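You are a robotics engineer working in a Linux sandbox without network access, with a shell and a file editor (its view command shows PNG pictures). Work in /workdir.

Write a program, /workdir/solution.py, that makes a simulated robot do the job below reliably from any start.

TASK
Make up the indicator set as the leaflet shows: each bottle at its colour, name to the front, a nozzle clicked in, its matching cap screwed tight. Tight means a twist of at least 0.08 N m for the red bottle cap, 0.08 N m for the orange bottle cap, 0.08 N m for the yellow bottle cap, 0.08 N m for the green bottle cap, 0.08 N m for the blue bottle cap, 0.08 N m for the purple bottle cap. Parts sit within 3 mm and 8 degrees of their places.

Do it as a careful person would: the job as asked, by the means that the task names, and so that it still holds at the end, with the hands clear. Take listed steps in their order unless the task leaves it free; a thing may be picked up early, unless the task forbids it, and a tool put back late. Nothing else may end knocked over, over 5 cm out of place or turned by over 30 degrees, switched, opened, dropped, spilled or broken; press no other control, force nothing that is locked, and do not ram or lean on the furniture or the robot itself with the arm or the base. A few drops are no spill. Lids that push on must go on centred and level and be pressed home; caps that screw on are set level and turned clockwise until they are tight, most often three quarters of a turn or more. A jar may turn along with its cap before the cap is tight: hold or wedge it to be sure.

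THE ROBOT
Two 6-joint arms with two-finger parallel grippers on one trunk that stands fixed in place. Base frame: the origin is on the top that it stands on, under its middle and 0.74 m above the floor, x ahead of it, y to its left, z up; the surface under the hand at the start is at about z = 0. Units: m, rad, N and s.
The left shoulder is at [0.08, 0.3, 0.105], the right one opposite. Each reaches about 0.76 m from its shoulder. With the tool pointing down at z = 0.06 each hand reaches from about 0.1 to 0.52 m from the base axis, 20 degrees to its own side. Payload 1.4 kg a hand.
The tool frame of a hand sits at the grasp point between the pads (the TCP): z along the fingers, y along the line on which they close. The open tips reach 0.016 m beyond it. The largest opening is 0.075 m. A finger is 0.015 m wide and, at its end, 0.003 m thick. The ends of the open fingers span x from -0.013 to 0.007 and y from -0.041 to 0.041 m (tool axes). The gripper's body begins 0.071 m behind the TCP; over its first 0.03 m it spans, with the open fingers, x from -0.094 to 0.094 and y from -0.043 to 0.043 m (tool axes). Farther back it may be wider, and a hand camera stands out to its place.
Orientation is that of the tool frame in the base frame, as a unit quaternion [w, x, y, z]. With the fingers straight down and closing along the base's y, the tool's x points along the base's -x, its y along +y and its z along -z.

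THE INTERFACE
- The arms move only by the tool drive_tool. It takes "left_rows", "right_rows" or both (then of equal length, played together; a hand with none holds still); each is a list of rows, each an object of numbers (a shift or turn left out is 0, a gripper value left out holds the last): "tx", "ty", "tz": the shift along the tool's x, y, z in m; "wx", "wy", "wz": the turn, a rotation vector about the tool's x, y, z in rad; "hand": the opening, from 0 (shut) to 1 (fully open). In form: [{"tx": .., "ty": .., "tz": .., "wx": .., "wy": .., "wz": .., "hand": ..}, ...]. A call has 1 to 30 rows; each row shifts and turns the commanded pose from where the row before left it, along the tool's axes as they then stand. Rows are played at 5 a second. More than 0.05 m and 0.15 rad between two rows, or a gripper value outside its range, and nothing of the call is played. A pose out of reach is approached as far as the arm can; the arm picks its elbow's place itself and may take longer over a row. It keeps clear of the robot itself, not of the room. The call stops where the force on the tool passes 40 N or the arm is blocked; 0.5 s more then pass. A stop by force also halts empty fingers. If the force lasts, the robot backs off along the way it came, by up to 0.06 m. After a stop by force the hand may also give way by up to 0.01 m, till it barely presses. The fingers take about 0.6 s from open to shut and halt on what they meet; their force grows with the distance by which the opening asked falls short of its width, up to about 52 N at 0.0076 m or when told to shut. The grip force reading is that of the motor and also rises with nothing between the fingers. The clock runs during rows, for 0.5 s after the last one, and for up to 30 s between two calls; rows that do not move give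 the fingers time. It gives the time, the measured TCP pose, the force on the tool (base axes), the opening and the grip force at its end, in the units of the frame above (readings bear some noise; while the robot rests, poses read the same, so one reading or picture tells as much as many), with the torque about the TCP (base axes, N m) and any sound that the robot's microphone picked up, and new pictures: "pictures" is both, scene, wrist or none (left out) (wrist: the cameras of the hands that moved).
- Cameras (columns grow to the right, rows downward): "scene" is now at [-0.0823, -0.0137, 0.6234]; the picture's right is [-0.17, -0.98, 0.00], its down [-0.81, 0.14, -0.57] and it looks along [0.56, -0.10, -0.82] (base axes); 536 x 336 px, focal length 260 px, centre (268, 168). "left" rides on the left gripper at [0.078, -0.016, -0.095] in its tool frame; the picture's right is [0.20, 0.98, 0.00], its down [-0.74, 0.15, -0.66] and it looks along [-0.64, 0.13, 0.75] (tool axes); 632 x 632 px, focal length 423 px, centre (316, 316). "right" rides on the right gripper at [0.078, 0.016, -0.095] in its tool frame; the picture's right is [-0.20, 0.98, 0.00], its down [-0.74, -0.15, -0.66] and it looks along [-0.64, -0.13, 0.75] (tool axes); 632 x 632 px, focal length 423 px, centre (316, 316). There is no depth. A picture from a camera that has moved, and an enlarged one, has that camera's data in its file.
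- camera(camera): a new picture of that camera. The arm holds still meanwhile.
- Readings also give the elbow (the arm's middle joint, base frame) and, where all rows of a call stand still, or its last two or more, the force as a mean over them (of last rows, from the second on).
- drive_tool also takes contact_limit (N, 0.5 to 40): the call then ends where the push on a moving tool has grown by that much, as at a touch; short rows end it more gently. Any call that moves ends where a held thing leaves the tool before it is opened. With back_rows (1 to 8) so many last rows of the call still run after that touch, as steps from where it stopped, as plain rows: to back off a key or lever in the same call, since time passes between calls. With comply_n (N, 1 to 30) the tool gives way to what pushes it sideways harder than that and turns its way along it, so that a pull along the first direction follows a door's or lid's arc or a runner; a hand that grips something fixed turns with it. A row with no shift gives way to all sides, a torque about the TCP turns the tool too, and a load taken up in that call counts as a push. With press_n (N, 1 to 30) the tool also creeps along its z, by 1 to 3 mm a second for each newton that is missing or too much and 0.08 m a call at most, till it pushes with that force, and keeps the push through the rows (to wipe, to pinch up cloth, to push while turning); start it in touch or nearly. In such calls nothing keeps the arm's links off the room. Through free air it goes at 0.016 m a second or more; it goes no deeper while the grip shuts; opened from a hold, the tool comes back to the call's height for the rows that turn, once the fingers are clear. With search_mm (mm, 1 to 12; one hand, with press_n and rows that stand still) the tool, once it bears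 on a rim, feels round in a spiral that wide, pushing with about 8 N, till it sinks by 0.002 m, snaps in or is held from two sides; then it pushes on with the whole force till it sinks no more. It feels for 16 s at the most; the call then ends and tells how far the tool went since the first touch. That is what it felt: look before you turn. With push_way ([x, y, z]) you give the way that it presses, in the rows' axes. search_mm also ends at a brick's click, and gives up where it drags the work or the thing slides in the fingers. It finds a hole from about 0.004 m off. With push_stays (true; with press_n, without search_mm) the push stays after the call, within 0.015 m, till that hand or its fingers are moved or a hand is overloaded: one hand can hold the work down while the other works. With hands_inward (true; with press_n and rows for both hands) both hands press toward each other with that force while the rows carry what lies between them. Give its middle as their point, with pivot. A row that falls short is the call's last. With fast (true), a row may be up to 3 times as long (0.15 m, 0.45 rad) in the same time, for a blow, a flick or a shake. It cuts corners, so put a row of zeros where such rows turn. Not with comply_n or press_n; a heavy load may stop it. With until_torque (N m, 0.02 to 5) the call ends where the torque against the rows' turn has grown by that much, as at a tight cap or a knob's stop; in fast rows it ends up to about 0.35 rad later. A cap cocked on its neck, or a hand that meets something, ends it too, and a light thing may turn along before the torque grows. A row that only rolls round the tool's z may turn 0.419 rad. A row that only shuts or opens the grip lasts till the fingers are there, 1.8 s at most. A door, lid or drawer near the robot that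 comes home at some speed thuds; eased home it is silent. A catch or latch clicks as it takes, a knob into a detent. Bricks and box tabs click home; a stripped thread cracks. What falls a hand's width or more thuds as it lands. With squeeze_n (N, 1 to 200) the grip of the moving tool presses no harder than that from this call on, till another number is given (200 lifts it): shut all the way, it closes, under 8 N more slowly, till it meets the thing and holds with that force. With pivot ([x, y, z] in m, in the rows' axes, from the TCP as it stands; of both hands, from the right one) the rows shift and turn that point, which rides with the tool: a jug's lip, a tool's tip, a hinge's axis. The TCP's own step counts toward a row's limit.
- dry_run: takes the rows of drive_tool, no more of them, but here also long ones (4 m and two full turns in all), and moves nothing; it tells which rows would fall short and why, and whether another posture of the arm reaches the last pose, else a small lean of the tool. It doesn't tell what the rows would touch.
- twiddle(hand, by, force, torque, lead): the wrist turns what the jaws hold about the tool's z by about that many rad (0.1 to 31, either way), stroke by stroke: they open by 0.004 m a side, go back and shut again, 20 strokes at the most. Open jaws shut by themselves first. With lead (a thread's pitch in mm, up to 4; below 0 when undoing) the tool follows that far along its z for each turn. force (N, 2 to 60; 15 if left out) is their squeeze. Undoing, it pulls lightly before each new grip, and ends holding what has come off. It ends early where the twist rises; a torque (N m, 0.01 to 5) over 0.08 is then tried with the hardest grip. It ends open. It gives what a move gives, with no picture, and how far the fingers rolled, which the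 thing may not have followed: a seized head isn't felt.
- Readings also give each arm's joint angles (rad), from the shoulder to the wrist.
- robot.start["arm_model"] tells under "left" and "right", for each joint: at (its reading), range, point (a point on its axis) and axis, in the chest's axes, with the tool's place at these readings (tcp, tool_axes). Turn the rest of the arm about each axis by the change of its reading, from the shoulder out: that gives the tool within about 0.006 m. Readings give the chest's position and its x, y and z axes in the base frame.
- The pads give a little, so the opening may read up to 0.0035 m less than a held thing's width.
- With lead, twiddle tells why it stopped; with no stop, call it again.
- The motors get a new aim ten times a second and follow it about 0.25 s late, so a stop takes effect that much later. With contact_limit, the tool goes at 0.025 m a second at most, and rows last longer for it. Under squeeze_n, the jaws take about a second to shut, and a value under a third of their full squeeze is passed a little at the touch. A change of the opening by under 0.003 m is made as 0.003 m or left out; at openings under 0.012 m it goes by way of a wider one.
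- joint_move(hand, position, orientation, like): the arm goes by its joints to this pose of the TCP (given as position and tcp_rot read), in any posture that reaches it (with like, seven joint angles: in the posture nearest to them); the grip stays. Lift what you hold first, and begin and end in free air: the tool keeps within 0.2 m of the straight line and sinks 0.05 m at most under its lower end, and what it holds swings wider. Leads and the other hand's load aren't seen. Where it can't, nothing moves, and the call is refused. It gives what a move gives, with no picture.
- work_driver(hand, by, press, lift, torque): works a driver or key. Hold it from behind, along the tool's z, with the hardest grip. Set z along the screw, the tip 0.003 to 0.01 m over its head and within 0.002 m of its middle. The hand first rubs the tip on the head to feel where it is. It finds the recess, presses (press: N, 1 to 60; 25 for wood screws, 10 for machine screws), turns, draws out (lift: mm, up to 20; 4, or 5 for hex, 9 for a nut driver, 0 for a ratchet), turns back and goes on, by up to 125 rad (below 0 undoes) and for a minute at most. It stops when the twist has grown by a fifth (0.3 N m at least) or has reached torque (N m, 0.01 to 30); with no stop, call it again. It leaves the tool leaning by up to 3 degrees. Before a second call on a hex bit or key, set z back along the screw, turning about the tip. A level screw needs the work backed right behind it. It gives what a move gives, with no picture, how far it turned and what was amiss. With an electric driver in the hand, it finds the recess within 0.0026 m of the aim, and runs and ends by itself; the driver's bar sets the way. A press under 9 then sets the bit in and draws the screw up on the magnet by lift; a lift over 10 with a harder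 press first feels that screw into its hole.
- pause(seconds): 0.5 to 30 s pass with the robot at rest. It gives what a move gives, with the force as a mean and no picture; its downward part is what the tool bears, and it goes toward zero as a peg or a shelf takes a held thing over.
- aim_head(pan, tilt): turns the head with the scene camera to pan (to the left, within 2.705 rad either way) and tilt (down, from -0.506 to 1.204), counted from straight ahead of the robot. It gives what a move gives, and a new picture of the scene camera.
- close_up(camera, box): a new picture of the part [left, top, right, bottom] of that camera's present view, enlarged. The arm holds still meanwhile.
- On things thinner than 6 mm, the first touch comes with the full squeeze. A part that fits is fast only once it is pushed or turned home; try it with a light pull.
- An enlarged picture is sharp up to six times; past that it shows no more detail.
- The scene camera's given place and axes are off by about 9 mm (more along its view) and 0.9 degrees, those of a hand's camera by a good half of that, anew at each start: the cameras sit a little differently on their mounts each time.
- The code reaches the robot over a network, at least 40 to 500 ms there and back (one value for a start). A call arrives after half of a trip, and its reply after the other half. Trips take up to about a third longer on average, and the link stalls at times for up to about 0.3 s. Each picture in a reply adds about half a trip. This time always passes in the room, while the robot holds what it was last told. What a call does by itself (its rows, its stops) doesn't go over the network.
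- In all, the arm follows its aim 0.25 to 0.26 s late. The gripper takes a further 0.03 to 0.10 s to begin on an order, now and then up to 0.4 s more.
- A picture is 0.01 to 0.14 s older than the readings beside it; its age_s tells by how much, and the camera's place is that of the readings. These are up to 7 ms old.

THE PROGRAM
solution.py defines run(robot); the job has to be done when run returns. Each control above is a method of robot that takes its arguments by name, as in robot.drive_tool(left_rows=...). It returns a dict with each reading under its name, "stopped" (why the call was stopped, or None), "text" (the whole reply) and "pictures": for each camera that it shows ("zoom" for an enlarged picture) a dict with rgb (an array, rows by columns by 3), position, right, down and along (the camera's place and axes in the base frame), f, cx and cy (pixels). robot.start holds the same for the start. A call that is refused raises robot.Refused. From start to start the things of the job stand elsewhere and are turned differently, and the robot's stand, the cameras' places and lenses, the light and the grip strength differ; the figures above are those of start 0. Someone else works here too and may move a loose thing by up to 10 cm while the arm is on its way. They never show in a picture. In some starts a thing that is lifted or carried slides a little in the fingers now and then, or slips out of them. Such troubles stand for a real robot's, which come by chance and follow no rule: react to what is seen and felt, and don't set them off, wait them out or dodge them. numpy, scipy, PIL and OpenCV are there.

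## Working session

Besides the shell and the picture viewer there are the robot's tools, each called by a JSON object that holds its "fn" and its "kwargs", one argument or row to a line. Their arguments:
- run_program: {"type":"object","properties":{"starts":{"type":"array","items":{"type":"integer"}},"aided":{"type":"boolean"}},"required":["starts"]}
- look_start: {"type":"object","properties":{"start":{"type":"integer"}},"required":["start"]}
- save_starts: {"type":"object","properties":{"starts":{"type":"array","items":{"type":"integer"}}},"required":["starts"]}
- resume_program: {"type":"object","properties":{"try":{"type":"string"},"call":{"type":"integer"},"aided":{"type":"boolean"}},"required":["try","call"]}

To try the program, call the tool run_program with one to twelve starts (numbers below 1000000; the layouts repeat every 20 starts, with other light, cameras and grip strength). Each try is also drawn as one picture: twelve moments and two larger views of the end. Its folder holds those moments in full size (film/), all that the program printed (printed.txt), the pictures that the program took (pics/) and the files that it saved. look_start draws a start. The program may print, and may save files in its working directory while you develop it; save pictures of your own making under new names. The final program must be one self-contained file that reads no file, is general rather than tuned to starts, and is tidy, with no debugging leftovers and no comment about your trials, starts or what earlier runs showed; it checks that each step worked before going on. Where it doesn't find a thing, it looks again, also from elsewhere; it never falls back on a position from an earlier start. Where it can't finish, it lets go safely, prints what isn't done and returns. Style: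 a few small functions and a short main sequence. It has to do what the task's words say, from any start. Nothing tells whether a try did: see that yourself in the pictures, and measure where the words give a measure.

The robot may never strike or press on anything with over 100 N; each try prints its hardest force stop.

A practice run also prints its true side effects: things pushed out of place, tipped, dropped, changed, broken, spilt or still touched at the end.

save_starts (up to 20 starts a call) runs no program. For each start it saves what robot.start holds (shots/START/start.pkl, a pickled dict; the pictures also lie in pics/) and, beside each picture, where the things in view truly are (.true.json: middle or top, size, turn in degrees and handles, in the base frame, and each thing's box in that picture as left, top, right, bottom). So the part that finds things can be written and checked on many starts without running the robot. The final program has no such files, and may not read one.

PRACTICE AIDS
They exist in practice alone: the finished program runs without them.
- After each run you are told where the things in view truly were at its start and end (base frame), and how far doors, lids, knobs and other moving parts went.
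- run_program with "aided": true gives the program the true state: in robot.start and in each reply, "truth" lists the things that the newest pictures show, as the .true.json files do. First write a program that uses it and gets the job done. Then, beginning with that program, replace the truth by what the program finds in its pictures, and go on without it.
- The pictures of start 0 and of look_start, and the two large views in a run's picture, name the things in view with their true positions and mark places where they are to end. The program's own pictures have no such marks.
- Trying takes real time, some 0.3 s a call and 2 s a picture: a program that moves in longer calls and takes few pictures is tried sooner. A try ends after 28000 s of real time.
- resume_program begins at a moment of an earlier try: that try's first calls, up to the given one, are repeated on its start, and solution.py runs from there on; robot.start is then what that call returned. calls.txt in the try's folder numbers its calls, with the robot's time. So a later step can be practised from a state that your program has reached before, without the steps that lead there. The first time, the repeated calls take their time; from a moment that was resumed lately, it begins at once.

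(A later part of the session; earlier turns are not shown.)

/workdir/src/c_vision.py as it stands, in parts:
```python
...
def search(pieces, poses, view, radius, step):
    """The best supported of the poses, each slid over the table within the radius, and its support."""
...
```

```bash
cd /workdir; cat dev/build.sh; cat dev/hooks.py 2>/dev/null | head -150; cat dev/lg.sh; cat /tmp/x_a.py; ls runs | tail -20
```

```text
#!/bin/sh
# build.sh [experiment file]
cd /workdir; cat src/*.py dev/hooks.py $1 > solution.py; python3 -m py_compile solution.py && wc -l solution.py


# ================= development hooks (not in the final program)
import pickle as _pk, time as _tm, traceback as _tb, functools as _ft, re as _re, os as _os
np.set_printoptions(precision=4, suppress=True, linewidth=200)
_S = dict(n=0, clock=0, replies=[], f=None, t0=_tm.time(), depth=0, bench=None)
def L(*a):
    if _S['f'] is None: _S['f'] = open(_os.environ.get('LOGTO', 'log.txt'), 'w')
    print(f"[{_S['n']:4d} {_S['clock']:6.1f} {_tm.time()-_S['t0']:5.0f}]", ' ' * _S['depth'], *a, file=_S['f'], flush=True)
def P(T):
    if T is None: return None
    return f"({T[0,3]*1e3:.1f},{T[1,3]*1e3:.1f},{T[2,3]*1e3:.1f} h{heading(T[:3,0 if lean(T)<0.8 or lean(T)>1.9 else 2])/DEG:.0f} l{lean(T)/DEG:.1f})"
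def D(A, B):
    "B relative to A, world axes"
    return f"[{' '.join(f'{v:.1f}' for v in (at(B)-at(A))*1e3)} | {' '.join(f'{v:.1f}' for v in untwist(B@inv(A))[3:]/DEG)}]"
_call = Bench.call
def _logged_call(self, control, **a):
    _S['bench'] = self; _S['n'] += 1
    r = _call(self, control, **a)
    _S['clock'] = r.get('clock', _S['clock'])
    _S['replies'].append((_S['n'], control, {k: v for k, v in a.items() if 'rows' not in k}, {**r, 'pictures': {c: {k: v for k, v in p.items() if k != 'rgb'} for c, p in r.get('pictures', {}).items()}}))
    side = next((s for s in SIDE if s + '_rows' in a or a.get('hand') == s), None)
    opts = {k: v for k, v in a.items() if 'rows' not in k and k != 'push_way'}
    if side and (opts.keys() - {'pictures'} or r['stopped'] or 'sound' in r['text']):
        arm = self.arms[side == 'right']
        L('call', control, side, opts, 'tool', P(arm.tool), 'w%.1f' % (arm.opening * 1e3), 'F', r[side + '_ft_force'], 'g', r[side + '_grip_force'], 'stop:', (r['stopped'] or '')[:75],
          {k: v for k, v in r.items() if not k.startswith(('left', 'right', 'chest', 'head', 'stopped')) and k not in ('text', 'pictures', 'truth', 'clock', 'stopped')})
    return r
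Bench.call = _logged_call
def _wrap(owner, name, before=None, after=None, nest=False):
    g = globals(); f = getattr(owner, name) if owner else g.get(name)
    if f is None: return
    @_ft.wraps(f)
    def w(*a, **k):
        b = before(*a, **k) if before else None
        _S['depth'] += nest
        try: r = f(*a, **k)
        except Failure as e:
            if nest: L('FAIL', name, e)
            raise
        finally: _S['depth'] -= nest
        if after: after(r, b, *a, **k)
        return r
    if owner: setattr(owner, name, w)
    else: g[name] = w
_wrap(Arm, 'calibrate', lambda s, T, c: s.tool, lambda r, b, s, T, c: L('calib', s.side, len(s.sightings), 'jump', D(b, T), 'resid', D(inv(s.correction) @ T, T), 'sd', (np.sqrt(np.diag(c)) / [MM, MM, MM, DEG, DEG, DEG]).round(2)))
_wrap(Arm, 'settle', lambda s, T, t: (_S['n'], s.tool), lambda r, b, s, T, t: L('settle', _S['n'] - b[0], D(T, b[1]), '->', D(T, s.tool)))
_wrap(Arm, 'travel', lambda s, q, o=None: (_S['n'], _tm.process_time()), lambda r, b, s, q, o=None: L('travel', s.side, _S['n'] - b[0], (q / DEG).round(), D(forward(s.side, q), s.reading), 'cpu %.1f' % (_tm.process_time() - b[1])))
_wrap(Bench, 'observe', lambda s, v: ({t: t.pose for t in s.loose()}, _tm.process_time()), lambda r, b, s, v: L('observe', 'cpu %.1f' % (_tm.process_time() - b[1]), '; '.join(f"{t} {'NEW ' + P(t.pose) if b[0][t] is None else '%.1f' % (apart(b[0][t], t.pose) * 1e3)}" for t in r), 'LOST', [str(t) for t in b[0] if t.pose is None and b[0][t] is not None]))
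_wrap(None, 'plan_carry', lambda *a, **k: _tm.process_time(), lambda r, b, bench, part, goal, detours=True: detours and L('plan', part, P(part.pose), part.faces.round(1), r.arm.side, 'cost %.2f' % r.cost, P(r.tool), 'spot', P(r.spot), 'cpu %.1f' % (_tm.process_time() - b)))
_wrap(None, 'measure_hold', lambda arm, v: arm.load.pose, lambda r, b, arm, v: L('hold', (untwist(inv(arm.tool) @ arm.load.pose @ inv(b) @ arm.tool) / [MM, MM, MM, DEG, DEG, DEG]).round(1), 'foot', D(b, arm.load.pose), 'score %.2f shown %.2f' % (_S['fit'].score, _S['fit'].shown)))
_wrap(None, 'fit_mount', None, lambda r, b, side, *a: L('mount', side, D(nominal_mount(side), r.pose), round(r.score, 2)))
for _n in ('get_ready', 'rack_bottle', 'fit_nozzle', 'screw_cap', 'pick', 'put_down', 'survey', 'bring', 'release', 'lower', 'read_name', 'draw_clear', 'recover', 'check_bottles', 'press_home', 'feel_in', 'take_hold', 'set_in'):
    _wrap(None, _n, (lambda n: lambda *a, **k: L(n, *[str(x) for x in a if isinstance(x, (int, Thing))]) if n not in ('survey', 'read_name') else None)(_n), None, True)
_wrap(None, 'stroke', None, lambda r, b, arm, tools: L('stroke', len(tools), r, D(tools[r[0]], arm.tool)))
_fit = fit
def fit(*a, **k):
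    _S['fit'] = r = _fit(*a, **k); return r
_wrap(None, 'rise_of', None, lambda r, b, bench, part, v: L('rise', part, r and round(r * 1e3, 1), D(part.pose, _S['fit'].pose), 'score %.2f shown %.2f' % (_S['fit'].score, _S['fit'].shown)))
_S['views'] = []
def _keep(view, bench, arm):
    things = [bench.rack, bench.leaflet, bench.block] + bench.parts
    _S['views'].append(dict(n=_S['n'], cam=arm.side if arm else 'zoom' if _S['n'] else 'scene', pose=view.pose, f=view.f, centre=view.centre, open=np.packbits(view.open > 0.5), shape=view.open.shape,
                            tool=arm and arm.tool, opening=arm and arm.opening, load=arm and arm.load and things.index(arm.load), things=[dict(t.__dict__) for t in things]))
_wrap(Arm, 'look', None, lambda v, b, s, *a, **k: _keep(v, s.bench, s))
_wrap(Bench, 'head_view', None, lambda v, b, s, p: _keep(v, s, None))
def snapshot(bench, name):
    if _os.environ.get('LOGTO'): return
    things = [bench.rack, bench.leaflet, bench.block] + bench.bottles + bench.caps + bench.nozzles
    _pk.dump(dict(things=[t.__dict__ for t in things], head=bench.head_correction, scene=bench.overview, n=_S['n'],
                  arms=[{**{k: v for k, v in a.__dict__.items() if k != 'bench'}, 'load': a.load and things.index(a.load)} for a in bench.arms]), open(f'snap_{name}.pkl', 'wb'))
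    L('SNAP', name)
def restore(robot, path):
    s = _pk.load(open(path, 'rb')); robot.start.setdefault('pictures', {})['scene'] = s['scene']; bench = Bench(robot)
    things = [bench.rack, bench.leaflet, bench.block] + bench.parts
    for t, d in zip(things, s['things']): t.__dict__.update(d)
    for a, d in zip(bench.arms, s['arms']):
        a.__dict__.update(d); a.load = a.load and things[a.load]; a.take_readings(robot.start)
    bench.head_correction = s['head']; _S['n'] = s['n']
    return bench
for _n in ('get_ready', 'rack_bottle', 'fit_nozzle', 'screw_cap'):
    _wrap(None, _n, None, (lambda n: lambda r, b, bench, *a: snapshot(bench, f"{n}{''.join(str(x) for x in a if isinstance(x, int))}"))(_n))
_run = run
def run(robot):
    _S['start'] = {**robot.start, 'pictures': {c: {k: v for k, v in p.items() if k != 'rgb'} for c, p in robot.start.get('pictures', {}).items()}}
    try: globals().get('experiment', _run)(robot)
    except Exception: L(_tb.format_exc()); print(_tb.format_exc()[-200:])
    finally:
        _pk.dump((_S['start'], _S['replies']), open('replies.pkl', 'wb')); _pk.dump(_S['views'], open('views.pkl', 'wb')); L('END')
        print('calls', _S['n'], 'clock', _S['clock'], 'real', round(_tm.time() - _S['t0']), 'cpu', round(_tm.process_time()))
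def restore_view(robot, run, n):
    import glob
    d = '/workdir/runs/' + run
    snaps = [(_pk.load(open(f, 'rb'))['n'], f) for f in glob.glob(d + '/snap_*.pkl')]
    bench = restore(robot, max(s for s in snaps if s[0] <= n)[1])
    rec = next(r for r in _pk.load(open(d + '/views.pkl', 'rb')) if r['n'] == n)
    for t, dd in zip([bench.rack, bench.leaflet, bench.block] + bench.parts, rec['things']): t.__dict__.update(dd)
    arm = bench.arms[rec['cam'] == 'right']; arm.correction = np.eye(4); arm.correction = rec['tool'] @ inv(arm.tool)
    if rec['load']: arm.load = bench.things[rec['load']]; arm.hold = inv(arm.tool) @ arm.load.pose; arm.shut = True
    _S['n'] = n
    return bench, arm
_wrap(None, 'way_for_block', None, lambda r, b, bench, part, riders: r is not None and L('block way', part, P(r), P(bench.block.pose)))
#!/bin/sh
# lg.sh run from to [keep]
f=$(ls -d /workdir/runs/$1* | head -1)/log.txt
awk -v a=$2 -v b=$3 '{n=substr($0,2,4)+0} /^\[/{p=(n>=a&&n<=b)} p' $f | grep -v -E "${4:-calib|travel|settle|observe| lower$| bring$| release$}" | sed -E 's/^\[ *([0-9]+) +([0-9.]+) +[0-9]+\] +/\1 /; s/stopped in row/row/; s/\((left|right) hand\): //; s/the force on the tool changed.*\{/TOUCH {/; s/drive_tool //; s/call //; s/the (left|right) tool went since the first touch/went/; s/, .stops so far.: [0-9]+//; s/stop:  \{\}//; s/contact_limit/cl/' | cut -c1-${W:-220}
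def experiment(robot):
    bench, arm = restore_view(robot, '045_start125', 71)
    part = arm.load
    goal = bench.place("bottle", 1)
    global fetch
    _fetch = fetch
    fetch = lambda *a: arm
    rack_bottle(bench, 1)
    print(part.done, P(part.pose))
045_start130
045_start131
045_start136
045_start137
045_start138
046_start125
047_start125
048_start125
049_start140
049_start142
049_start143
049_start144
049_start145
049_start146
049_start148
049_start150
049_start151
049_start153
049_start156
049_start159
```

```bash
cd /workdir; grep -n "screw_cap\|Trouble\|FAIL" runs/049_start140/log.txt | head -40; W=200 dev/lg.sh 049_start140 780 900 | head -120
```

```text
493:[ 421  958.1  1491]  screw_cap 0
538:[ 478 1084.8  1641]  SNAP screw_cap0
539:[ 478 1084.8  1641]  screw_cap 1
586:[ 530 1207.6  1817]  SNAP screw_cap1
587:[ 530 1207.6  1817]  screw_cap 2
591:[ 530 1207.6  1820]     FAIL draw_clear the yellow cap cannot be gripped where it is
592:[ 530 1207.6  1820]    FAIL set_in the yellow cap cannot be gripped where it is
593:[ 530 1207.6  1820]   FAIL screw_cap the yellow cap cannot be gripped where it is
595:[ 530 1207.6  1820]  screw_cap 3
676:[ 595 1388.8  2118]    FAIL set_in the green cap does not go into its place
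677:[ 595 1388.8  2118]   FAIL screw_cap the green cap does not go into its place
688:[ 600 1398.3  2139]    FAIL put_down the green cap cannot be got down to the table
701:[ 608 1416.2  2173]  screw_cap 4
748:[ 658 1533.2  2330]  SNAP screw_cap4
749:[ 658 1533.2  2330]  screw_cap 5
815:[ 729 1689.5  2526]  SNAP screw_cap5
816:[ 729 1689.5  2526]  screw_cap 2
869:[ 769 1818.3  2781]    FAIL set_in the yellow cap does not go into its place
870:[ 769 1818.3  2781]   FAIL screw_cap the yellow cap does not go into its place
881:[ 775 1827.5  2799]    FAIL put_down the yellow cap cannot be got down to the table
891:[ 780 1834.7  2811]    FAIL put_down the yellow cap cannot be got down to the table
900:[ 784 1840.8  2819]    FAIL put_down the yellow cap cannot be got down to the table
910:[ 789 1849.6  2831]    FAIL put_down the yellow cap cannot be got down to the table
913:[ 790 1851.2  2832]     FAIL bring the yellow cap cannot be taken to its place as it is held
914:[ 790 1851.2  2832]    FAIL put_down the yellow cap cannot be taken to its place as it is held
924:[ 794 1857.2  2841]    FAIL put_down the yellow cap cannot be got down to the table
927:[ 797 1861.3  2845]  screw_cap 3
1070:[ 926 2112.9  3115]    FAIL take_hold the green cap is not in its place
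1071:[ 926 2112.9  3115]   FAIL screw_cap the green cap is not in its place
1073:[ 928 2115.9  3117]  screw_cap 2
1183:[1029 2317.6  3299]    FAIL set_in the yellow cap is not to be found
1184:[1029 2317.6  3299]   FAIL screw_cap the yellow cap is not to be found
1186:[1029 2317.6  3299]  screw_cap 3
1293:[1125 2507.3  3483]    FAIL set_in the green cap is not to be found
1294:[1125 2507.3  3483]   FAIL screw_cap the green cap is not to be found
1296:[1126 2509.1  3485]  screw_cap 2
1407:[1226 2705.9  3691]    FAIL set_in the yellow cap is not to be found
1408:[1226 2705.9  3691]   FAIL screw_cap the yellow cap is not to be found
1410:[1227 2707.6  3693]  screw_cap 3
1522:[1329 2911.2  3896]    FAIL set_in the green cap is not to be found
780 right {'cl': 5} tool (130.4,-3.2,96.1 h-105 l171.2) w23.7 F [-0.2, -0.6, -0.5] g 29.7 stop: row 3 TOUCH {}
780 FAIL put_down the yellow cap cannot be got down to the table
781 put_down
783 hold [ 0.   0.   0.1  0.1 -0.6  0. ] foot [0.0 0.2 -0.0 | 0.6 -0.1 -0.1] score 1.00 shown 0.47
784 right {'cl': 5} tool (128.6,-7.0,89.9 h-90 l155.5) w23.7 F [-0.1, -0.2, 0.4] g 30.4 stop: row 2 TOUCH {}
784 FAIL put_down the yellow cap cannot be got down to the table
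785 put_down
787 hold [-0.1 -0.  -0.   0.   0.3  0. ] foot [-0.0 -0.1 0.0 | -0.3 0.2 0.0] score 1.00 shown 0.47
789 right {'cl': 5} tool (129.4,-28.3,94.8 h-120 l174.1) w23.7 F [0.0, 0.3, -0.3] g 30.6 stop: row 2 TOUCH {}
789 FAIL put_down the yellow cap cannot be got down to the table
790 put_down
790 FAIL bring the yellow cap cannot be taken to its place as it is held
790 FAIL put_down the yellow cap cannot be taken to its place as it is held
791 put_down
793 hold [-0.   0.   0.1  0.1 -0.2  0. ] foot [0.1 0.1 -0.1 | 0.1 -0.1 -0.0] score 1.00 shown 0.47
794 right {'cl': 5} tool (127.3,-5.7,95.6 h-120 l169.2) w23.7 F [0.1, -0.1, -1.1] g 30.1 stop: row 3 TOUCH {}
794 FAIL put_down the yellow cap cannot be got down to the table
795 right {'cl': 4} tool (127.4,-6.2,95.4 h-120 l169.2) w23.7 F [0.3, -0.8, -0.7] g 29.7 stop: row 2 TOUCH {}
797 screw_cap 3
797 set_in green cap
900 plan green cap (101.2,-86.0,0.0 h122 l0.0) [0. 0. 0. 0.] right cost 0.45 (101.2,-86.0,22.0 h-118 l180.0) spot None cpu 0.1
900 pick green cap
```

```bash
cd /workdir; cat src/b_shapes.py; sed -n 1,62p src/d_room.py; sed -n 28,100p src/f_bench.py
```

```text
# ---------------------------------------------------------------- the things' shapes

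COLOURS = ["red", "orange", "yellow", "green", "blue", "purple"]
HUES = {"red": (1, 9), "orange": (21, 8), "yellow": (46, 10), "green": (142, 28), "blue": (221, 16),
        "purple": (277, 22), "amber": (13, 20), "wood": (30, 8)}  # hue and its spread, degrees
RACK_TOP, SOCKET_FLOOR, SOCKET_PITCH = 0.022, 0.005, 0.058
BLOCK_TOP, HOLE_PITCH = 0.016, 0.045
BOTTLE_TOP, STEM = 0.076, 0.008
WIDTH = {"bottle": 0.032, "nozzle": 0.015, "cap": 0.025}
HEIGHT = {"bottle": BOTTLE_TOP, "nozzle": 0.031, "cap": 0.040}
SEAT = {"bottle": 0, "nozzle": BOTTLE_TOP - STEM, "cap": 0.064}  # a part's height in the set, over the socket's floor
RESTING = {"bottle": 0, "nozzle": 0.005, "cap": 0.007}  # how much higher it sits while it is loose
LEAFLET_LEAN = turn(1, 27 * DEG)


@dataclass
class Piece:
    """A convex piece of a thing, told from its surroundings by one feature of the picture."""
    corners: np.ndarray
    feature: str
    normal: np.ndarray = None  # a flat piece shows only from this side
    weight: float = 1.0
    rim: str = None  # the feature to go by where the piece's edge is that of the whole thing


def rings(*profile):
    a = np.linspace(0, 2 * np.pi, 40, endpoint=False)
    return np.vstack([np.c_[r * np.cos(a), r * np.sin(a), 0 * a + z] for r, z in profile]) * MM


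def squares(*profile):
    """Squares with rounded corners, from (half width, corner radius, height) in mm."""
    a = np.repeat(np.arange(4), 5) * np.pi / 2
    b = a + np.tile(np.linspace(0, np.pi / 2, 5), 4)
    corner = np.sqrt(2) * np.c_[np.cos(a + np.pi / 4), np.sin(a + np.pi / 4)]
    return np.vstack([np.c_[corner * (h - r) + r * np.c_[np.cos(b), np.sin(b)], 0 * a + z]
                      for h, r, z in profile]) * MM


def box(xs, ys, zs):
    return np.array(list(itertools.product(xs, ys, zs))) * MM


def shape(kind, colour=None):
    if kind == "bottle":
        rim = colour + "|amber"
        return [Piece(squares((15.5, 5, 0), (15.5, 5, 17.3)), "amber", None, 0.4, rim),
                Piece(squares((16, 5, 17.3), (16, 5, 52)), "vivid " + colour, None, 1, rim),
                Piece(squares((15.8, 5, 52), (15.6, 5, 54.7), (8, 8, 63)), "amber", None, 0.4, rim),
                Piece(rings((8.8, 63), (8.8, 76)), "amber", None, 0.9, rim)]
    if kind == "cap":
        return [Piece(rings((12.6, 0), (12.6, 21.7), (7.1, 40)), "vivid " + colour)]
    if kind == "nozzle":
        return [Piece(rings(*profile), colour or "light")
                for profile in ([(5.4, 0), (5.7, 8)], [(7.6, 8), (7.6, 16.5)], [(4.6, 16.5), (1.5, 31)])]
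    if kind == "block":
        return [Piece(box([-20, 20], [-135, 135], [0, 16]), "wood")]
    if kind == "leaflet":
        return [Piece(box([0], [-210, 210], [0, 297]), "paper", -X)]
    top = [RACK_TOP / MM]
    tags = [Piece(box([-44, -24], (2.5 - i) * SOCKET_PITCH / MM + np.array([-20, 20]), top), c, Z)
            for i, c in enumerate(COLOURS)]
    return tags + [Piece(box([-48, 26], [-178, 178], top), "light", Z, 0.5)]


FINGER_EDGE = np.array([[-39.8, 0, -30], [-17.2, 0, 2.8], [-5.4, 0, 16], [5.2, 0, 16], [6.2, 2.4, 15.9],
                        [7.4, 6.6, -12.8], [8.5, 16.7, -40]]) * MM


def finger_pieces(opening):
    """Both fingers in the tool frame, each as its tip and its root."""
    tip = np.vstack([FINGER_EDGE[1:6], np.array([[-27.9, 0, -12.8], [7.4, 0, -12.8]]) * MM])
    root = np.vstack([tip[-3:], np.array([[-63.9, 0, -65], [9.5, 26, -65], [9.5, 0, -65]]) * MM])
    return [Piece((part + Y * opening / 2) * [1, s, 1], "dark") for s in (1, -1) for part in (tip, root)]



# ---------------------------------------------------------------- the room that things and arms take

# Upright prisms as x range, y range, z range and corner radius in mm. The tops that the fingers work on
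# lie a little low. The rack is screwed to the middle of its bench, so it also carries the bench's bounds.
PRISMS = {"bottle": [(-16, 16, -16, 16, 0, 58, 5), (-9, 9, -9, 9, 0, 70, 9)],
          "nozzle": [(-8, 8, -8, 8, 0, 16, 8), (-4, 4, -4, 4, 0, 31, 4)],
          "cap": [(-13, 13, -13, 13, 0, 27, 13), (-11, 11, -11, 11, 0, 40, 11)],
          "block": [(-20, 20, -135, 135, 0, 11, 0)],
          "leaflet": [(-12, 150, -220, 220, -100, 305, 0)],
          "rack": [(-48, 26, -190, 190, 0, 21, 0), (-999, 999, 575, 999, 0, 999, 0),
                   (-999, 999, -999, -640, 0, 999, 0), (450, 999, -999, 999, 0, 999, 0)],
          "pole": [(-55, 55, -55, 55, 0, 700, 55)],
          "arm foot": [(-45, 45, -45, 45, 0, 140, 45), (-48, 48, -112, 112, 0, 38, 0)],
          "parked arm": [(-60, 340, -80, 80, 125, 500, 50)]}
PART_BALLS = {"bottle": [(0, 0, 17, 19), (0, 0, 42, 20), (0, 0, 67, 11)],
              "nozzle": [(0, 0, 5, 5), (0, 0, 12, 8), (0, 0, 26, 4)],
              "cap": [(0, 0, 12, 13), (0, 0, 30, 10)]}
FINGER_BALLS = np.array([(x, r, z, r) for z, r, low, n in [(14.7, 1.3, -5, 2), (5, 2, -13, 3), (-6, 3, -20, 3),
                                                           (-18, 4.5, -27, 4), (-32, 7.5, -34, 4), (-52, 12, -43, 3)]
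                         for x in np.linspace(low, 6 - z / 20 - r, n)]) * MM
BODY_BALLS = np.array([(x, y, -86, 19) for x in (-80, -50, -20, 5) for y in (-33, 0, 33)]
                      + [(-86, y, -62, 13) for y in (-32, -11, 11, 32)] + [(-62, y, -60, 13) for y in (-32, 32)]
                      + [(40, 0, -118, 25), (-44, 0, -130, 42), (-44, 0, -170, 42)]) * MM


def balls_at(T, balls):
    """Balls (n, 4) as centre and radius, moved to the poses T."""
    centres = apply(T, balls[:, :3])
    return np.concatenate([centres, np.broadcast_to(balls[:, 3:], centres.shape[:-1] + (1,))], -1)


def hand_balls(side, opening):
    fingers = FINGER_BALLS + [0, opening / 2, 0, 0]
    camera = [0.08, -0.016 * SIDE[side], -0.1, 0.028]
    return np.vstack([fingers, fingers * [1, -1, 1, 1], BODY_BALLS, camera])


def link_balls(shoulder, elbow, wrist):
    upper = [(0, 0, 0.185, 0.045), (0, 0, UPPER_ARM, 0.06)]
    fore = [(0, 0, z, 0.042) for z in (0.08, 0.14, 0.2)]
    joints = [(0, 0, 0, 0.045), (-0.057, 0, 0.078, 0.046), (0.01, 0, 0.065, 0.045)]
    return np.concatenate([balls_at(frame, np.array(balls))
                           for frame, balls in ((shoulder, upper), (elbow, fore), (wrist, joints))], -2)


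def clearance(balls, obstacles, enough=0.05, table=True):
    """The least gap between each set of balls (..., n, 4) and the obstacles, given as kind and pose."""
    flat = balls.reshape(-1, 4)
    gaps = np.minimum(flat[:, 2] - flat[:, 3] + (3 * MM if table else enough), enough)
    low, high = (np.ascontiguousarray((flat[:, :3] + s * (flat[:, 3:] + enough)).T) for s in (-1, 1))
    for kind, pose in obstacles:
        for prism in PRISMS[kind]:
            ends = apply(pose, box(prism[0:2], prism[2:4], prism[4:6]))
            near = np.flatnonzero(((low < ends.max(0)[:, None]) & (high > ends.min(0)[:, None])).all(0))
            bounds, corner = np.reshape(prism[:6], (3, 2)) * MM, prism[6] * MM
            out = abs(apply(inv(pose), flat[near, :3]) - bounds.mean(1)) - np.ptp(bounds, axis=1) / 2
            aside = np.linalg.norm(np.maximum(out[:, :2] + corner, 0), axis=1) - corner
            gap = np.hypot(np.maximum(aside, 0), np.maximum(out[:, 2], 0)) - flat[near, 3]
            gaps[near] = np.minimum(gaps[near], gap)
    return gaps.reshape(balls.shape[:-1]).min(-1)
            self.last_seen, self.pose, self.searches = at(self.pose) * [1, 1, 0], None, 0
        self.placed = self.done = False

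    def weigh_faces(self, evidence):
        """Take in more evidence for a bottle's name on each face, and turn its pose to suit the likeliest."""
        faces = 0.7 * self.faces + evidence
        self.pose, self.faces = self.pose @ turn(2, faces.argmax() * np.pi / 2), np.roll(faces, -faces.argmax())

    def pieces(self, sunk=False):
        return shape(self.kind, self.colour)[sunk and self.kind in ("bottle", "nozzle"):]

    def bodies(self):
        if self.kind == "rack":
            return [apply(self.pose, box([-50, 28], [-198, 198], [0, 22]))]
        return [apply(self.pose, piece.corners) for piece in self.pieces()]

    def middle(self, pose=None):
        return at((self.pose if pose is None else pose) @ shift(z=HEIGHT.get(self.kind, 0) / 2))


def standing(T):
    return lean(T) < 45 * DEG


def is_sunk(T):
    """Whether a part at T stands in a hole."""
    return bool(standing(T) and T[2, 3] > 2 * MM)


def lying(kind, x, y, bearing):
    """The pose of a part on its side, with its middle over (x, y)."""
    return shift(x, y, WIDTH[kind] / 2) @ turn(2, bearing) @ turn(1, np.pi / 2) @ shift(z=-HEIGHT[kind] / 2)


def attitudes(thing):
    """The poses in which a thing may rest round the origin, in groups: upright, on its side and, after a fall,
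    a cap upside down or a bottle on one of its blunt edges."""
    bearings = np.arange(0, 360, {"block": 4, "bottle": 15}.get(thing.kind, 20)) * DEG
    groups = [turn(2, bearings[:{"block": 45, "bottle": 6}.get(thing.kind, 1)])]
    if thing.kind in WIDTH:
        groups.append(lying(thing.kind, 0, 0, bearings))
    if thing.kind == "cap" and thing.may_have_fallen:
        groups.append(shift(z=[HEIGHT["cap"]]) @ DOWN)
    if thing.kind == "bottle" and thing.may_have_fallen:
        groups.append(shift(z=0.0045) @ groups[1] @ turn(2, np.pi / 4))
    return groups


def blobs(view, thing):
    """The points of the table over which the view shows a patch of the thing's colour, the plainest first."""
    image = view.feature(max(thing.pieces(), key=lambda piece: piece.weight).feature)
    if thing.kind == "nozzle":
        size = int(0.03 * view.f / view.pose[2, 3]) | 1
        image = cv2.morphologyEx(image, cv2.MORPH_TOPHAT, np.ones((size, size))) / 2
    mask = cv2.morphologyEx(((image > 0.5) * view.open).astype(np.uint8), cv2.MORPH_OPEN, np.ones((3, 3)))
    _, labels, stats, centres = cv2.connectedComponentsWithStats(mask)
    points = view.on_level(centres[1:], min(HEIGHT.get(thing.kind, 0.03) / 2, 0.035))
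    areas = stats[1:, 4] * (np.linalg.norm(points - at(view.pose), axis=1) / view.f) ** 2
    strengths = np.bincount(labels.ravel(), image.ravel())[1:] / stats[1:, 4]
    least = {"block": 2000, "nozzle": 60}.get(thing.kind, 150) * MM ** 2
    return [points[i] for i in np.argsort(-np.minimum(areas, 3 * least) * strengths)
            if areas[i] > least and view.pixels_per_m(shift(*points[i])) > 800]


def on_faces(view, T, heights):
    """For each face of a bottle at T, the pixels at these heights (mm) that the view shows well."""
    for F in T @ turn(2, np.arange(4) * np.pi / 2):
        points = apply(F, box([-16], np.linspace(-9, 9, 7), heights))
        facing = unit(at(view.pose) - points.mean(0)) @ -F[:3, 0]
        uv = view.project(points)
        yield uv[(sample(view.open, uv) > 0.99) & (facing > max(0.2, 300 / view.pixels_per_m(F)))]
```

```bash
cd /workdir; W=260 dev/lg.sh 049_start140 560 600 | head -60; echo; W=260 dev/lg.sh 049_start140 745 770 | head -50
```

```text
561 right {'cl': 5} tool (101.2,-121.7,31.3 h-60 l139.8) w23.7 F [-0.1, -0.3, 0.7] g 31.2 
562 right {'cl': 5} tool (101.2,-121.3,24.7 h-60 l139.8) w23.7 F [0.7, -0.1, 0.0] g 30.8 stop: row 4 TOUCH {}
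564 plan green cap (99.9,-119.1,0.0 h120 l0.0) [0. 0. 0. 0.] right cost 0.37 (99.9,-119.1,22.0 h-120 l180.0) spot None cpu 0.1
564 pick green cap
568 right {'cl': 4} tool (98.5,-118.5,19.0 h-120 l179.8) w39.6 F [0.7, -0.8, -0.3] g 0.0 stop: row 16 TOUCH {}
571 right {'squeeze_n': 30} tool (98.2,-119.0,22.6 h-119 l179.8) w23.7 F [-0.2, -1.0, -0.9] g 31.1 
575 hold [ 1.   0.1 -2.3  0.  -5.2  0. ] foot [0.8 0.6 2.4 | 2.5 -4.6 0.0] score 0.76 shown 0.47
575 feel_in 4
577 right {'cl': 5} tool (227.2,-193.3,110.6 h-151 l175.3) w23.7 F [0.6, -0.2, 0.1] g 30.4 
579 right {'cl': 5} tool (226.1,-193.9,99.7 h-151 l174.7) w23.7 F [0.5, -0.4, 1.9] g 30.7 stop: row 5 TOUCH {}
580 right {'search_mm': 4, 'press_n': 5} tool (226.3,-193.4,98.8 h-151 l176.1) w23.7 F [-0.6, -1.0, 7.5] g 30.6 stop:  {'went': [-0.0003, 0.0001, -0.0005]}
583 hold [ 1.1 -0.   0.4  0.  -5.5 -0. ] foot [0.8 0.0 -0.3 | 0.0 -5.5 0.0] score 0.71 shown 0.47
583 feel_in 7
585 right {'cl': 5} tool (228.6,-193.4,113.8 h179 l169.6) w23.7 F [0.3, 0.9, 4.1] g 30.8 
588 right {'cl': 5} tool (226.9,-194.1,114.0 h179 l169.8) w23.7 F [-1.2, 0.0, -0.6] g 30.6 stop: row 3 TOUCH {}
589 right {'search_mm': 7, 'press_n': 5} tool (223.7,-196.1,114.0 h179 l171.2) w23.7 F [3.3, 1.0, 6.4] g 30.6 stop:  {'went': [-0.0029, -0.0022, 0.0003]}
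592 hold [-0.1  0.  -0.1 -0.   0.5 -0. ] foot [0.0 0.1 0.1 | 0.5 -0.0 -0.0] score 0.70 shown 0.51
592 feel_in 7
593 right {'cl': 5} tool (226.1,-197.0,113.7 h89 l169.8) w23.7 F [-0.8, -1.0, 0.9] g 30.8 stop: row 9 TOUCH {}
594 right {'search_mm': 7, 'press_n': 5} tool (229.2,-196.6,111.5 h90 l166.0) w23.7 F [-1.4, -1.6, 6.1] g 30.5 stop:  {'went': [0.003, 0.0006, -0.0013]}
595 FAIL set_in the green cap does not go into its place
595 FAIL screw_cap the green cap does not go into its place
595 recover
595 put_down
598 hold [ 1.4  0.1 -2.5  0.  -4.8  0. ] foot [0.7 -0.5 2.6 | -3.5 -3.4 -0.0] score 0.70 shown 0.44
600 right {'cl': 5} tool (102.4,-118.6,43.8 h135 l164.7) w23.7 F [-0.9, 0.4, 1.2] g 31.1 stop: row 10 TOUCH {}
600 FAIL put_down the green cap cannot be got down to the table

747 right {'squeeze_n': 30} tool (156.0,-408.3,22.8 h105 l179.8) w23.8 F [1.2, -1.0, 0.1] g 31.1 
751 hold [ 1.   0.1 -2.6  0.  -5.7  0. ] foot [1.2 0.4 2.6 | 1.4 -5.5 0.0] score 0.95 shown 0.47
751 feel_in 4
754 right {'cl': 5} tool (228.6,-136.5,110.1 h-166 l174.1) w23.8 F [-1.4, 0.8, 0.8] g 30.5 
756 right {'cl': 5} tool (227.1,-136.2,100.8 h-166 l174.1) w23.8 F [-0.3, -0.5, 0.6] g 30.8 stop: row 6 TOUCH {}
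757 right {'search_mm': 4, 'press_n': 5} tool (226.9,-135.3,99.1 h-165 l175.3) w23.7 F [-0.2, -1.6, 5.0] g 29.9 stop:  {'went': [-0.0004, -0.0001, -0.0007]}
760 hold [-0.2  0.1  0.2 -0.1 -1.3  0. ] foot [0.6 0.2 -0.3 | 0.1 -1.3 -0.0] score 0.81 shown 0.47
760 feel_in 7
761 right {'cl': 5} tool (226.9,-136.3,114.6 h179 l173.4) w23.7 F [0.1, -0.1, -0.8] g 30.2 stop: row 9 TOUCH {}
762 right {'search_mm': 7, 'press_n': 5} tool (224.3,-139.2,114.5 h179 l173.2) w23.7 F [2.7, 0.3, 6.5] g 30.6 stop:  {'went': [-0.0025, -0.0031, 0.0005]}
765 hold [ 0.   0.1  0.4  0.2 -0.8  0. ] foot [0.2 0.0 -0.4 | -0.3 -0.8 0.0] score 1.00 shown 0.47
765 feel_in 7
767 right {'cl': 5} tool (227.5,-136.7,114.6 h179 l172.2) w23.7 F [0.6, 0.4, 0.0] g 30.4 stop: row 9 TOUCH {}
768 right {'search_mm': 7, 'press_n': 5} tool (224.6,-139.1,114.1 h180 l171.8) w23.7 F [2.8, 0.5, 9.8] g 31.0 stop:  {'went': [-0.0027, -0.0031, 0.0004]}
769 FAIL set_in the yellow cap does not go into its place
769 FAIL screw_cap the yellow cap does not go into its place
769 recover
769 put_down
```

```bash
cd /workdir; for f in runs/0{3,4}*/log.txt; do grep -H "search_mm': [47], 'press_n': 5}" $f; done | python3 -c "
import sys,re
rows=[]
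for l in sys.stdin:
    m=re.search(r'runs/(\S+)/log.txt:\[ *(\d+).*search_mm.: (\d).*tool \(([-\d.]+),([-\d.]+),([-\d.]+) h(\S+) l([\d.]+)\).*went.: (\[.*?\])',l)
    if m: rows.append((float(m[6]),m[1],m[2],m[3],m[8],m[9]))
rows.sort()
print(len(rows))
for r in rows: print(*r)
" | tail -75
```

```text
0
```

```bash
cd /workdir; ls runs | sed 's/_.*//' | uniq -c | tr '\n' ' '; for f in runs/0[34]*/log.txt; do grep -H "search_mm': [47], 'press_n': 5}" $f; done > /tmp/srch.txt; wc -l /tmp/srch.txt; head -2 /tmp/srch.txt
```

```text
      1 002       1 003       1 004       1 005       1 006       1 007       1 008       1 009       1 010       1 011       1 012       1 013       1 014       4 015       8 016       8 017       2 018       1 019       1 020       1 021       1 022       2 023       1 024       4 025       4 026       2 027       2 028       6 029      12 030       6 031       6 032       6 033       1 034       1 035       1 036       1 038       1 039       1 040       1 041       1 042       1 043       1 044      12 045       1 046       1 047       1 048      12 049 31 /tmp/srch.txt
runs/031_start80/log.txt:[ 649 1335.6  1754]     call drive_tool right {'search_mm': 4, 'press_n': 5} tool (224.1,-251.1,100.0 h-165 l178.7) w23.5 F [-0.1, 0.2, -0.4] g 28.9 stop: stopped in row 2 (right hand): it sank and bears again, or is held from two {'the right tool went since the first touch': [0.0012, 0.0003, -0.0058]}
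runs/031_start80/log.txt:[ 802 1682.0  2107]     call drive_tool right {'search_mm': 4, 'press_n': 5} tool (224.6,-193.7,106.7 h-151 l177.4) w24.1 F [0.7, 0.9, 6.3] g 31.0 stop:  {'the right tool went since the first touch': [-0.0001, -0.0003, 0.0001]}
```

```bash
cd /workdir; sed -E 's/runs\///; s/\/log.txt:\[ */ /; s/ +[0-9.]+ +[0-9]+\] +call drive_tool//; s/stop: stopped in row . \((left|right) hand\)://; s/the (left|right) tool went since the first touch//' /tmp/srch.txt | cut -c1-200
```

```text
031_start80 649 right {'search_mm': 4, 'press_n': 5} tool (224.1,-251.1,100.0 h-165 l178.7) w23.5 F [-0.1, 0.2, -0.4] g 28.9  it sank and bears again, or is held from two {'': [0.0012, 0.0003, -0.0058
031_start80 802 right {'search_mm': 4, 'press_n': 5} tool (224.6,-193.7,106.7 h-151 l177.4) w24.1 F [0.7, 0.9, 6.3] g 31.0 stop:  {'': [-0.0001, -0.0003, 0.0001]}
031_start83 578 right {'search_mm': 4, 'press_n': 5} tool (282.5,-137.5,98.6 h-164 l178.1) w23.7 F [-1.3, 0.2, 5.3] g 27.8 stop:  {'': [-0.0004, -0.0005, -0.0009]}
031_start88 400 right {'search_mm': 4, 'press_n': 5} tool (280.5,78.4,98.3 h-119 l162.8) w23.8 F [0.3, 0.0, 1.0] g 25.5  it sank and bears again, or is held from two {'': [0.0019, 0.0, -0.0067]}
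031_start88 452 right {'search_mm': 4, 'press_n': 5} tool (278.8,19.6,98.2 h136 l175.4) w23.8 F [-1.0, 0.2, 5.8] g 27.0 stop:  {'': [-0.0003, 0.0003, -0.0002]}
031_start90 512 right {'search_mm': 4, 'press_n': 5} tool (222.1,42.5,104.7 h-135 l168.8) w23.8 F [-0.7, -2.4, 5.3] g 28.0 stop:  {'': [0.0004, -0.0002, 0.0002]}
031_start90 712 right {'search_mm': 4, 'press_n': 5} tool (223.3,-131.3,98.8 h-165 l176.7) w24.1 F [0.8, -0.2, 6.0] g 27.0 stop:  {'': [-0.0003, -0.0001, -0.0002]}
031_start96 693 right {'search_mm': 4, 'press_n': 5} tool (174.3,-24.9,113.5 h180 l178.6) w23.6 F [0.1, -1.1, 5.8] g 27.0 stop:  {'': [-0.0006, -0.0001, -0.0003]}
045_start120 514 right {'search_mm': 4, 'press_n': 5} tool (230.4,-71.4,101.2 h-165 l178.6) w23.8 F [-0.6, 0.0, 0.0] g 30.1  it sank and bears again, or is held from two {'': [-0.0017, -0.0009, -0.006
045_start120 661 right {'search_mm': 4, 'press_n': 5} tool (235.2,-241.6,114.9 h-164 l179.7) w23.5 F [0.8, 0.0, 6.6] g 30.7 stop:  {'': [0.0006, 0.0002, -0.0002]}
045_start123 513 right {'search_mm': 4, 'press_n': 5} tool (292.1,-82.0,114.4 h105 l164.5) w24.1 F [-1.5, 0.3, 4.0] g 28.7 stop:  {'': [0.0007, -0.0015, 0.0003]}
045_start123 523 right {'search_mm': 7, 'press_n': 5} tool (286.5,-85.3,98.1 h105 l163.5) w24.1 F [0.3, -0.6, 6.9] g 29.2 stop:  {'': [-0.0028, -0.0025, 0.0002]}
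045_start129 535 right {'search_mm': 4, 'press_n': 5} tool (280.1,-155.3,97.0 h-165 l178.3) w24.0 F [1.3, -0.4, 7.4] g 27.0 stop:  {'': [-0.0002, 0.0, -0.0001]}
045_start130 463 right {'search_mm': 4, 'press_n': 5} tool (222.5,33.7,105.3 h-136 l170.8) w23.7 F [0.9, -0.6, 0.5] g 26.6  it sank and bears again, or is held from two {'': [0.0009, 0.0018, -0.009]}
045_start130 529 right {'search_mm': 4, 'press_n': 5} tool (220.9,-25.4,104.7 h-151 l167.9) w23.7 F [0.5, 1.3, 6.6] g 26.9 stop:  {'': [0.0006, 0.0, 0.0002]}
045_start130 829 right {'search_mm': 4, 'press_n': 5} tool (221.3,-257.2,104.8 h-166 l179.4) w24.0 F [0.5, -0.3, 5.8] g 27.8 stop:  {'': [-0.0006, -0.0003, -0.0002]}
045_start131 577 right {'search_mm': 4, 'press_n': 5} tool (250.7,23.3,101.3 h-120 l174.1) w23.7 F [-0.1, -0.2, 0.5] g 29.0  it sank and bears again, or is held from two {'': [0.0005, 0.0016, -0.0061]
045_start136 613 right {'search_mm': 4, 'press_n': 5} tool (176.0,-259.5,109.1 h179 l168.3) w23.7 F [-1.3, 0.3, 6.2] g 27.9 stop:  {'': [0.0, 0.0002, -0.0005]}
049_start140 580 right {'search_mm': 4, 'press_n': 5} tool (226.3,-193.4,98.8 h-151 l176.1) w23.7 F [-0.6, -1.0, 7.5] g 30.6 stop:  {'': [-0.0003, 0.0001, -0.0005]}
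049_start140 589 right {'search_mm': 7, 'press_n': 5} tool (223.7,-196.1,114.0 h179 l171.2) w23.7 F [3.3, 1.0, 6.4] g 30.6 stop:  {'': [-0.0029, -0.0022, 0.0003]}
049_start140 594 right {'search_mm': 7, 'press_n': 5} tool (229.2,-196.6,111.5 h90 l166.0) w23.7 F [-1.4, -1.6, 6.1] g 30.5 stop:  {'': [0.003, 0.0006, -0.0013]}
049_start140 757 right {'search_mm': 4, 'press_n': 5} tool (226.9,-135.3,99.1 h-165 l175.3) w23.7 F [-0.2, -1.6, 5.0] g 29.9 stop:  {'': [-0.0004, -0.0001, -0.0007]}
049_start140 762 right {'search_mm': 7, 'press_n': 5} tool (224.3,-139.2,114.5 h179 l173.2) w23.7 F [2.7, 0.3, 6.5] g 30.6 stop:  {'': [-0.0025, -0.0031, 0.0005]}
049_start140 768 right {'search_mm': 7, 'press_n': 5} tool (224.6,-139.1,114.1 h180 l171.8) w23.7 F [2.8, 0.5, 9.8] g 31.0 stop:  {'': [-0.0027, -0.0031, 0.0004]}
049_start142 562 right {'search_mm': 4, 'press_n': 5} tool (269.2,-15.5,98.8 h135 l178.2) w23.7 F [0.8, -0.9, 6.0] g 26.4 stop:  {'': [-0.0002, 0.0006, -0.0002]}
049_start142 731 right {'search_mm': 4, 'press_n': 5} tool (268.2,-189.8,96.8 h-165 l178.1) w24.2 F [0.3, -0.5, 0.2] g 27.0  it sank and bears again, or is held from two {'': [0.0006, -0.0003, -0.0065
049_start142 819 left {'search_mm': 4, 'press_n': 5} tool (267.8,100.6,98.4 h165 l178.9) w23.9 F [0.0, -0.2, 5.1] g 25.9 stop:  {'': [-0.0003, -0.0001, -0.0001]}
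049_start144 616 right {'search_mm': 4, 'press_n': 5} tool (282.9,-98.2,113.2 h-165 l178.4) w23.5 F [-0.1, -0.7, 7.1] g 28.6 stop:  {'': [-0.0001, 0.0, -0.0001]}
049_start144 623 right {'search_mm': 7, 'press_n': 5} tool (284.0,-95.3,98.4 h180 l178.6) w23.5 F [0.8, -5.2, 5.8] g 28.5 stop:  {'': [-0.002, 0.0034, 0.0002]}
049_start151 550 right {'search_mm': 4, 'press_n': 5} tool (229.2,24.8,104.1 h-121 l168.2) w24.0 F [-0.6, -0.5, 6.2] g 27.6 stop:  {'': [0.0005, 0.0001, 0.0001]}
049_start151 717 right {'search_mm': 4, 'press_n': 5} tool (230.5,-149.0,97.8 h-166 l177.4) w24.0 F [-0.1, 0.9, 1.0] g 28.8  it sank and bears again, or is held from two {'': [0.0036, 0.0002, -0.0063]
```

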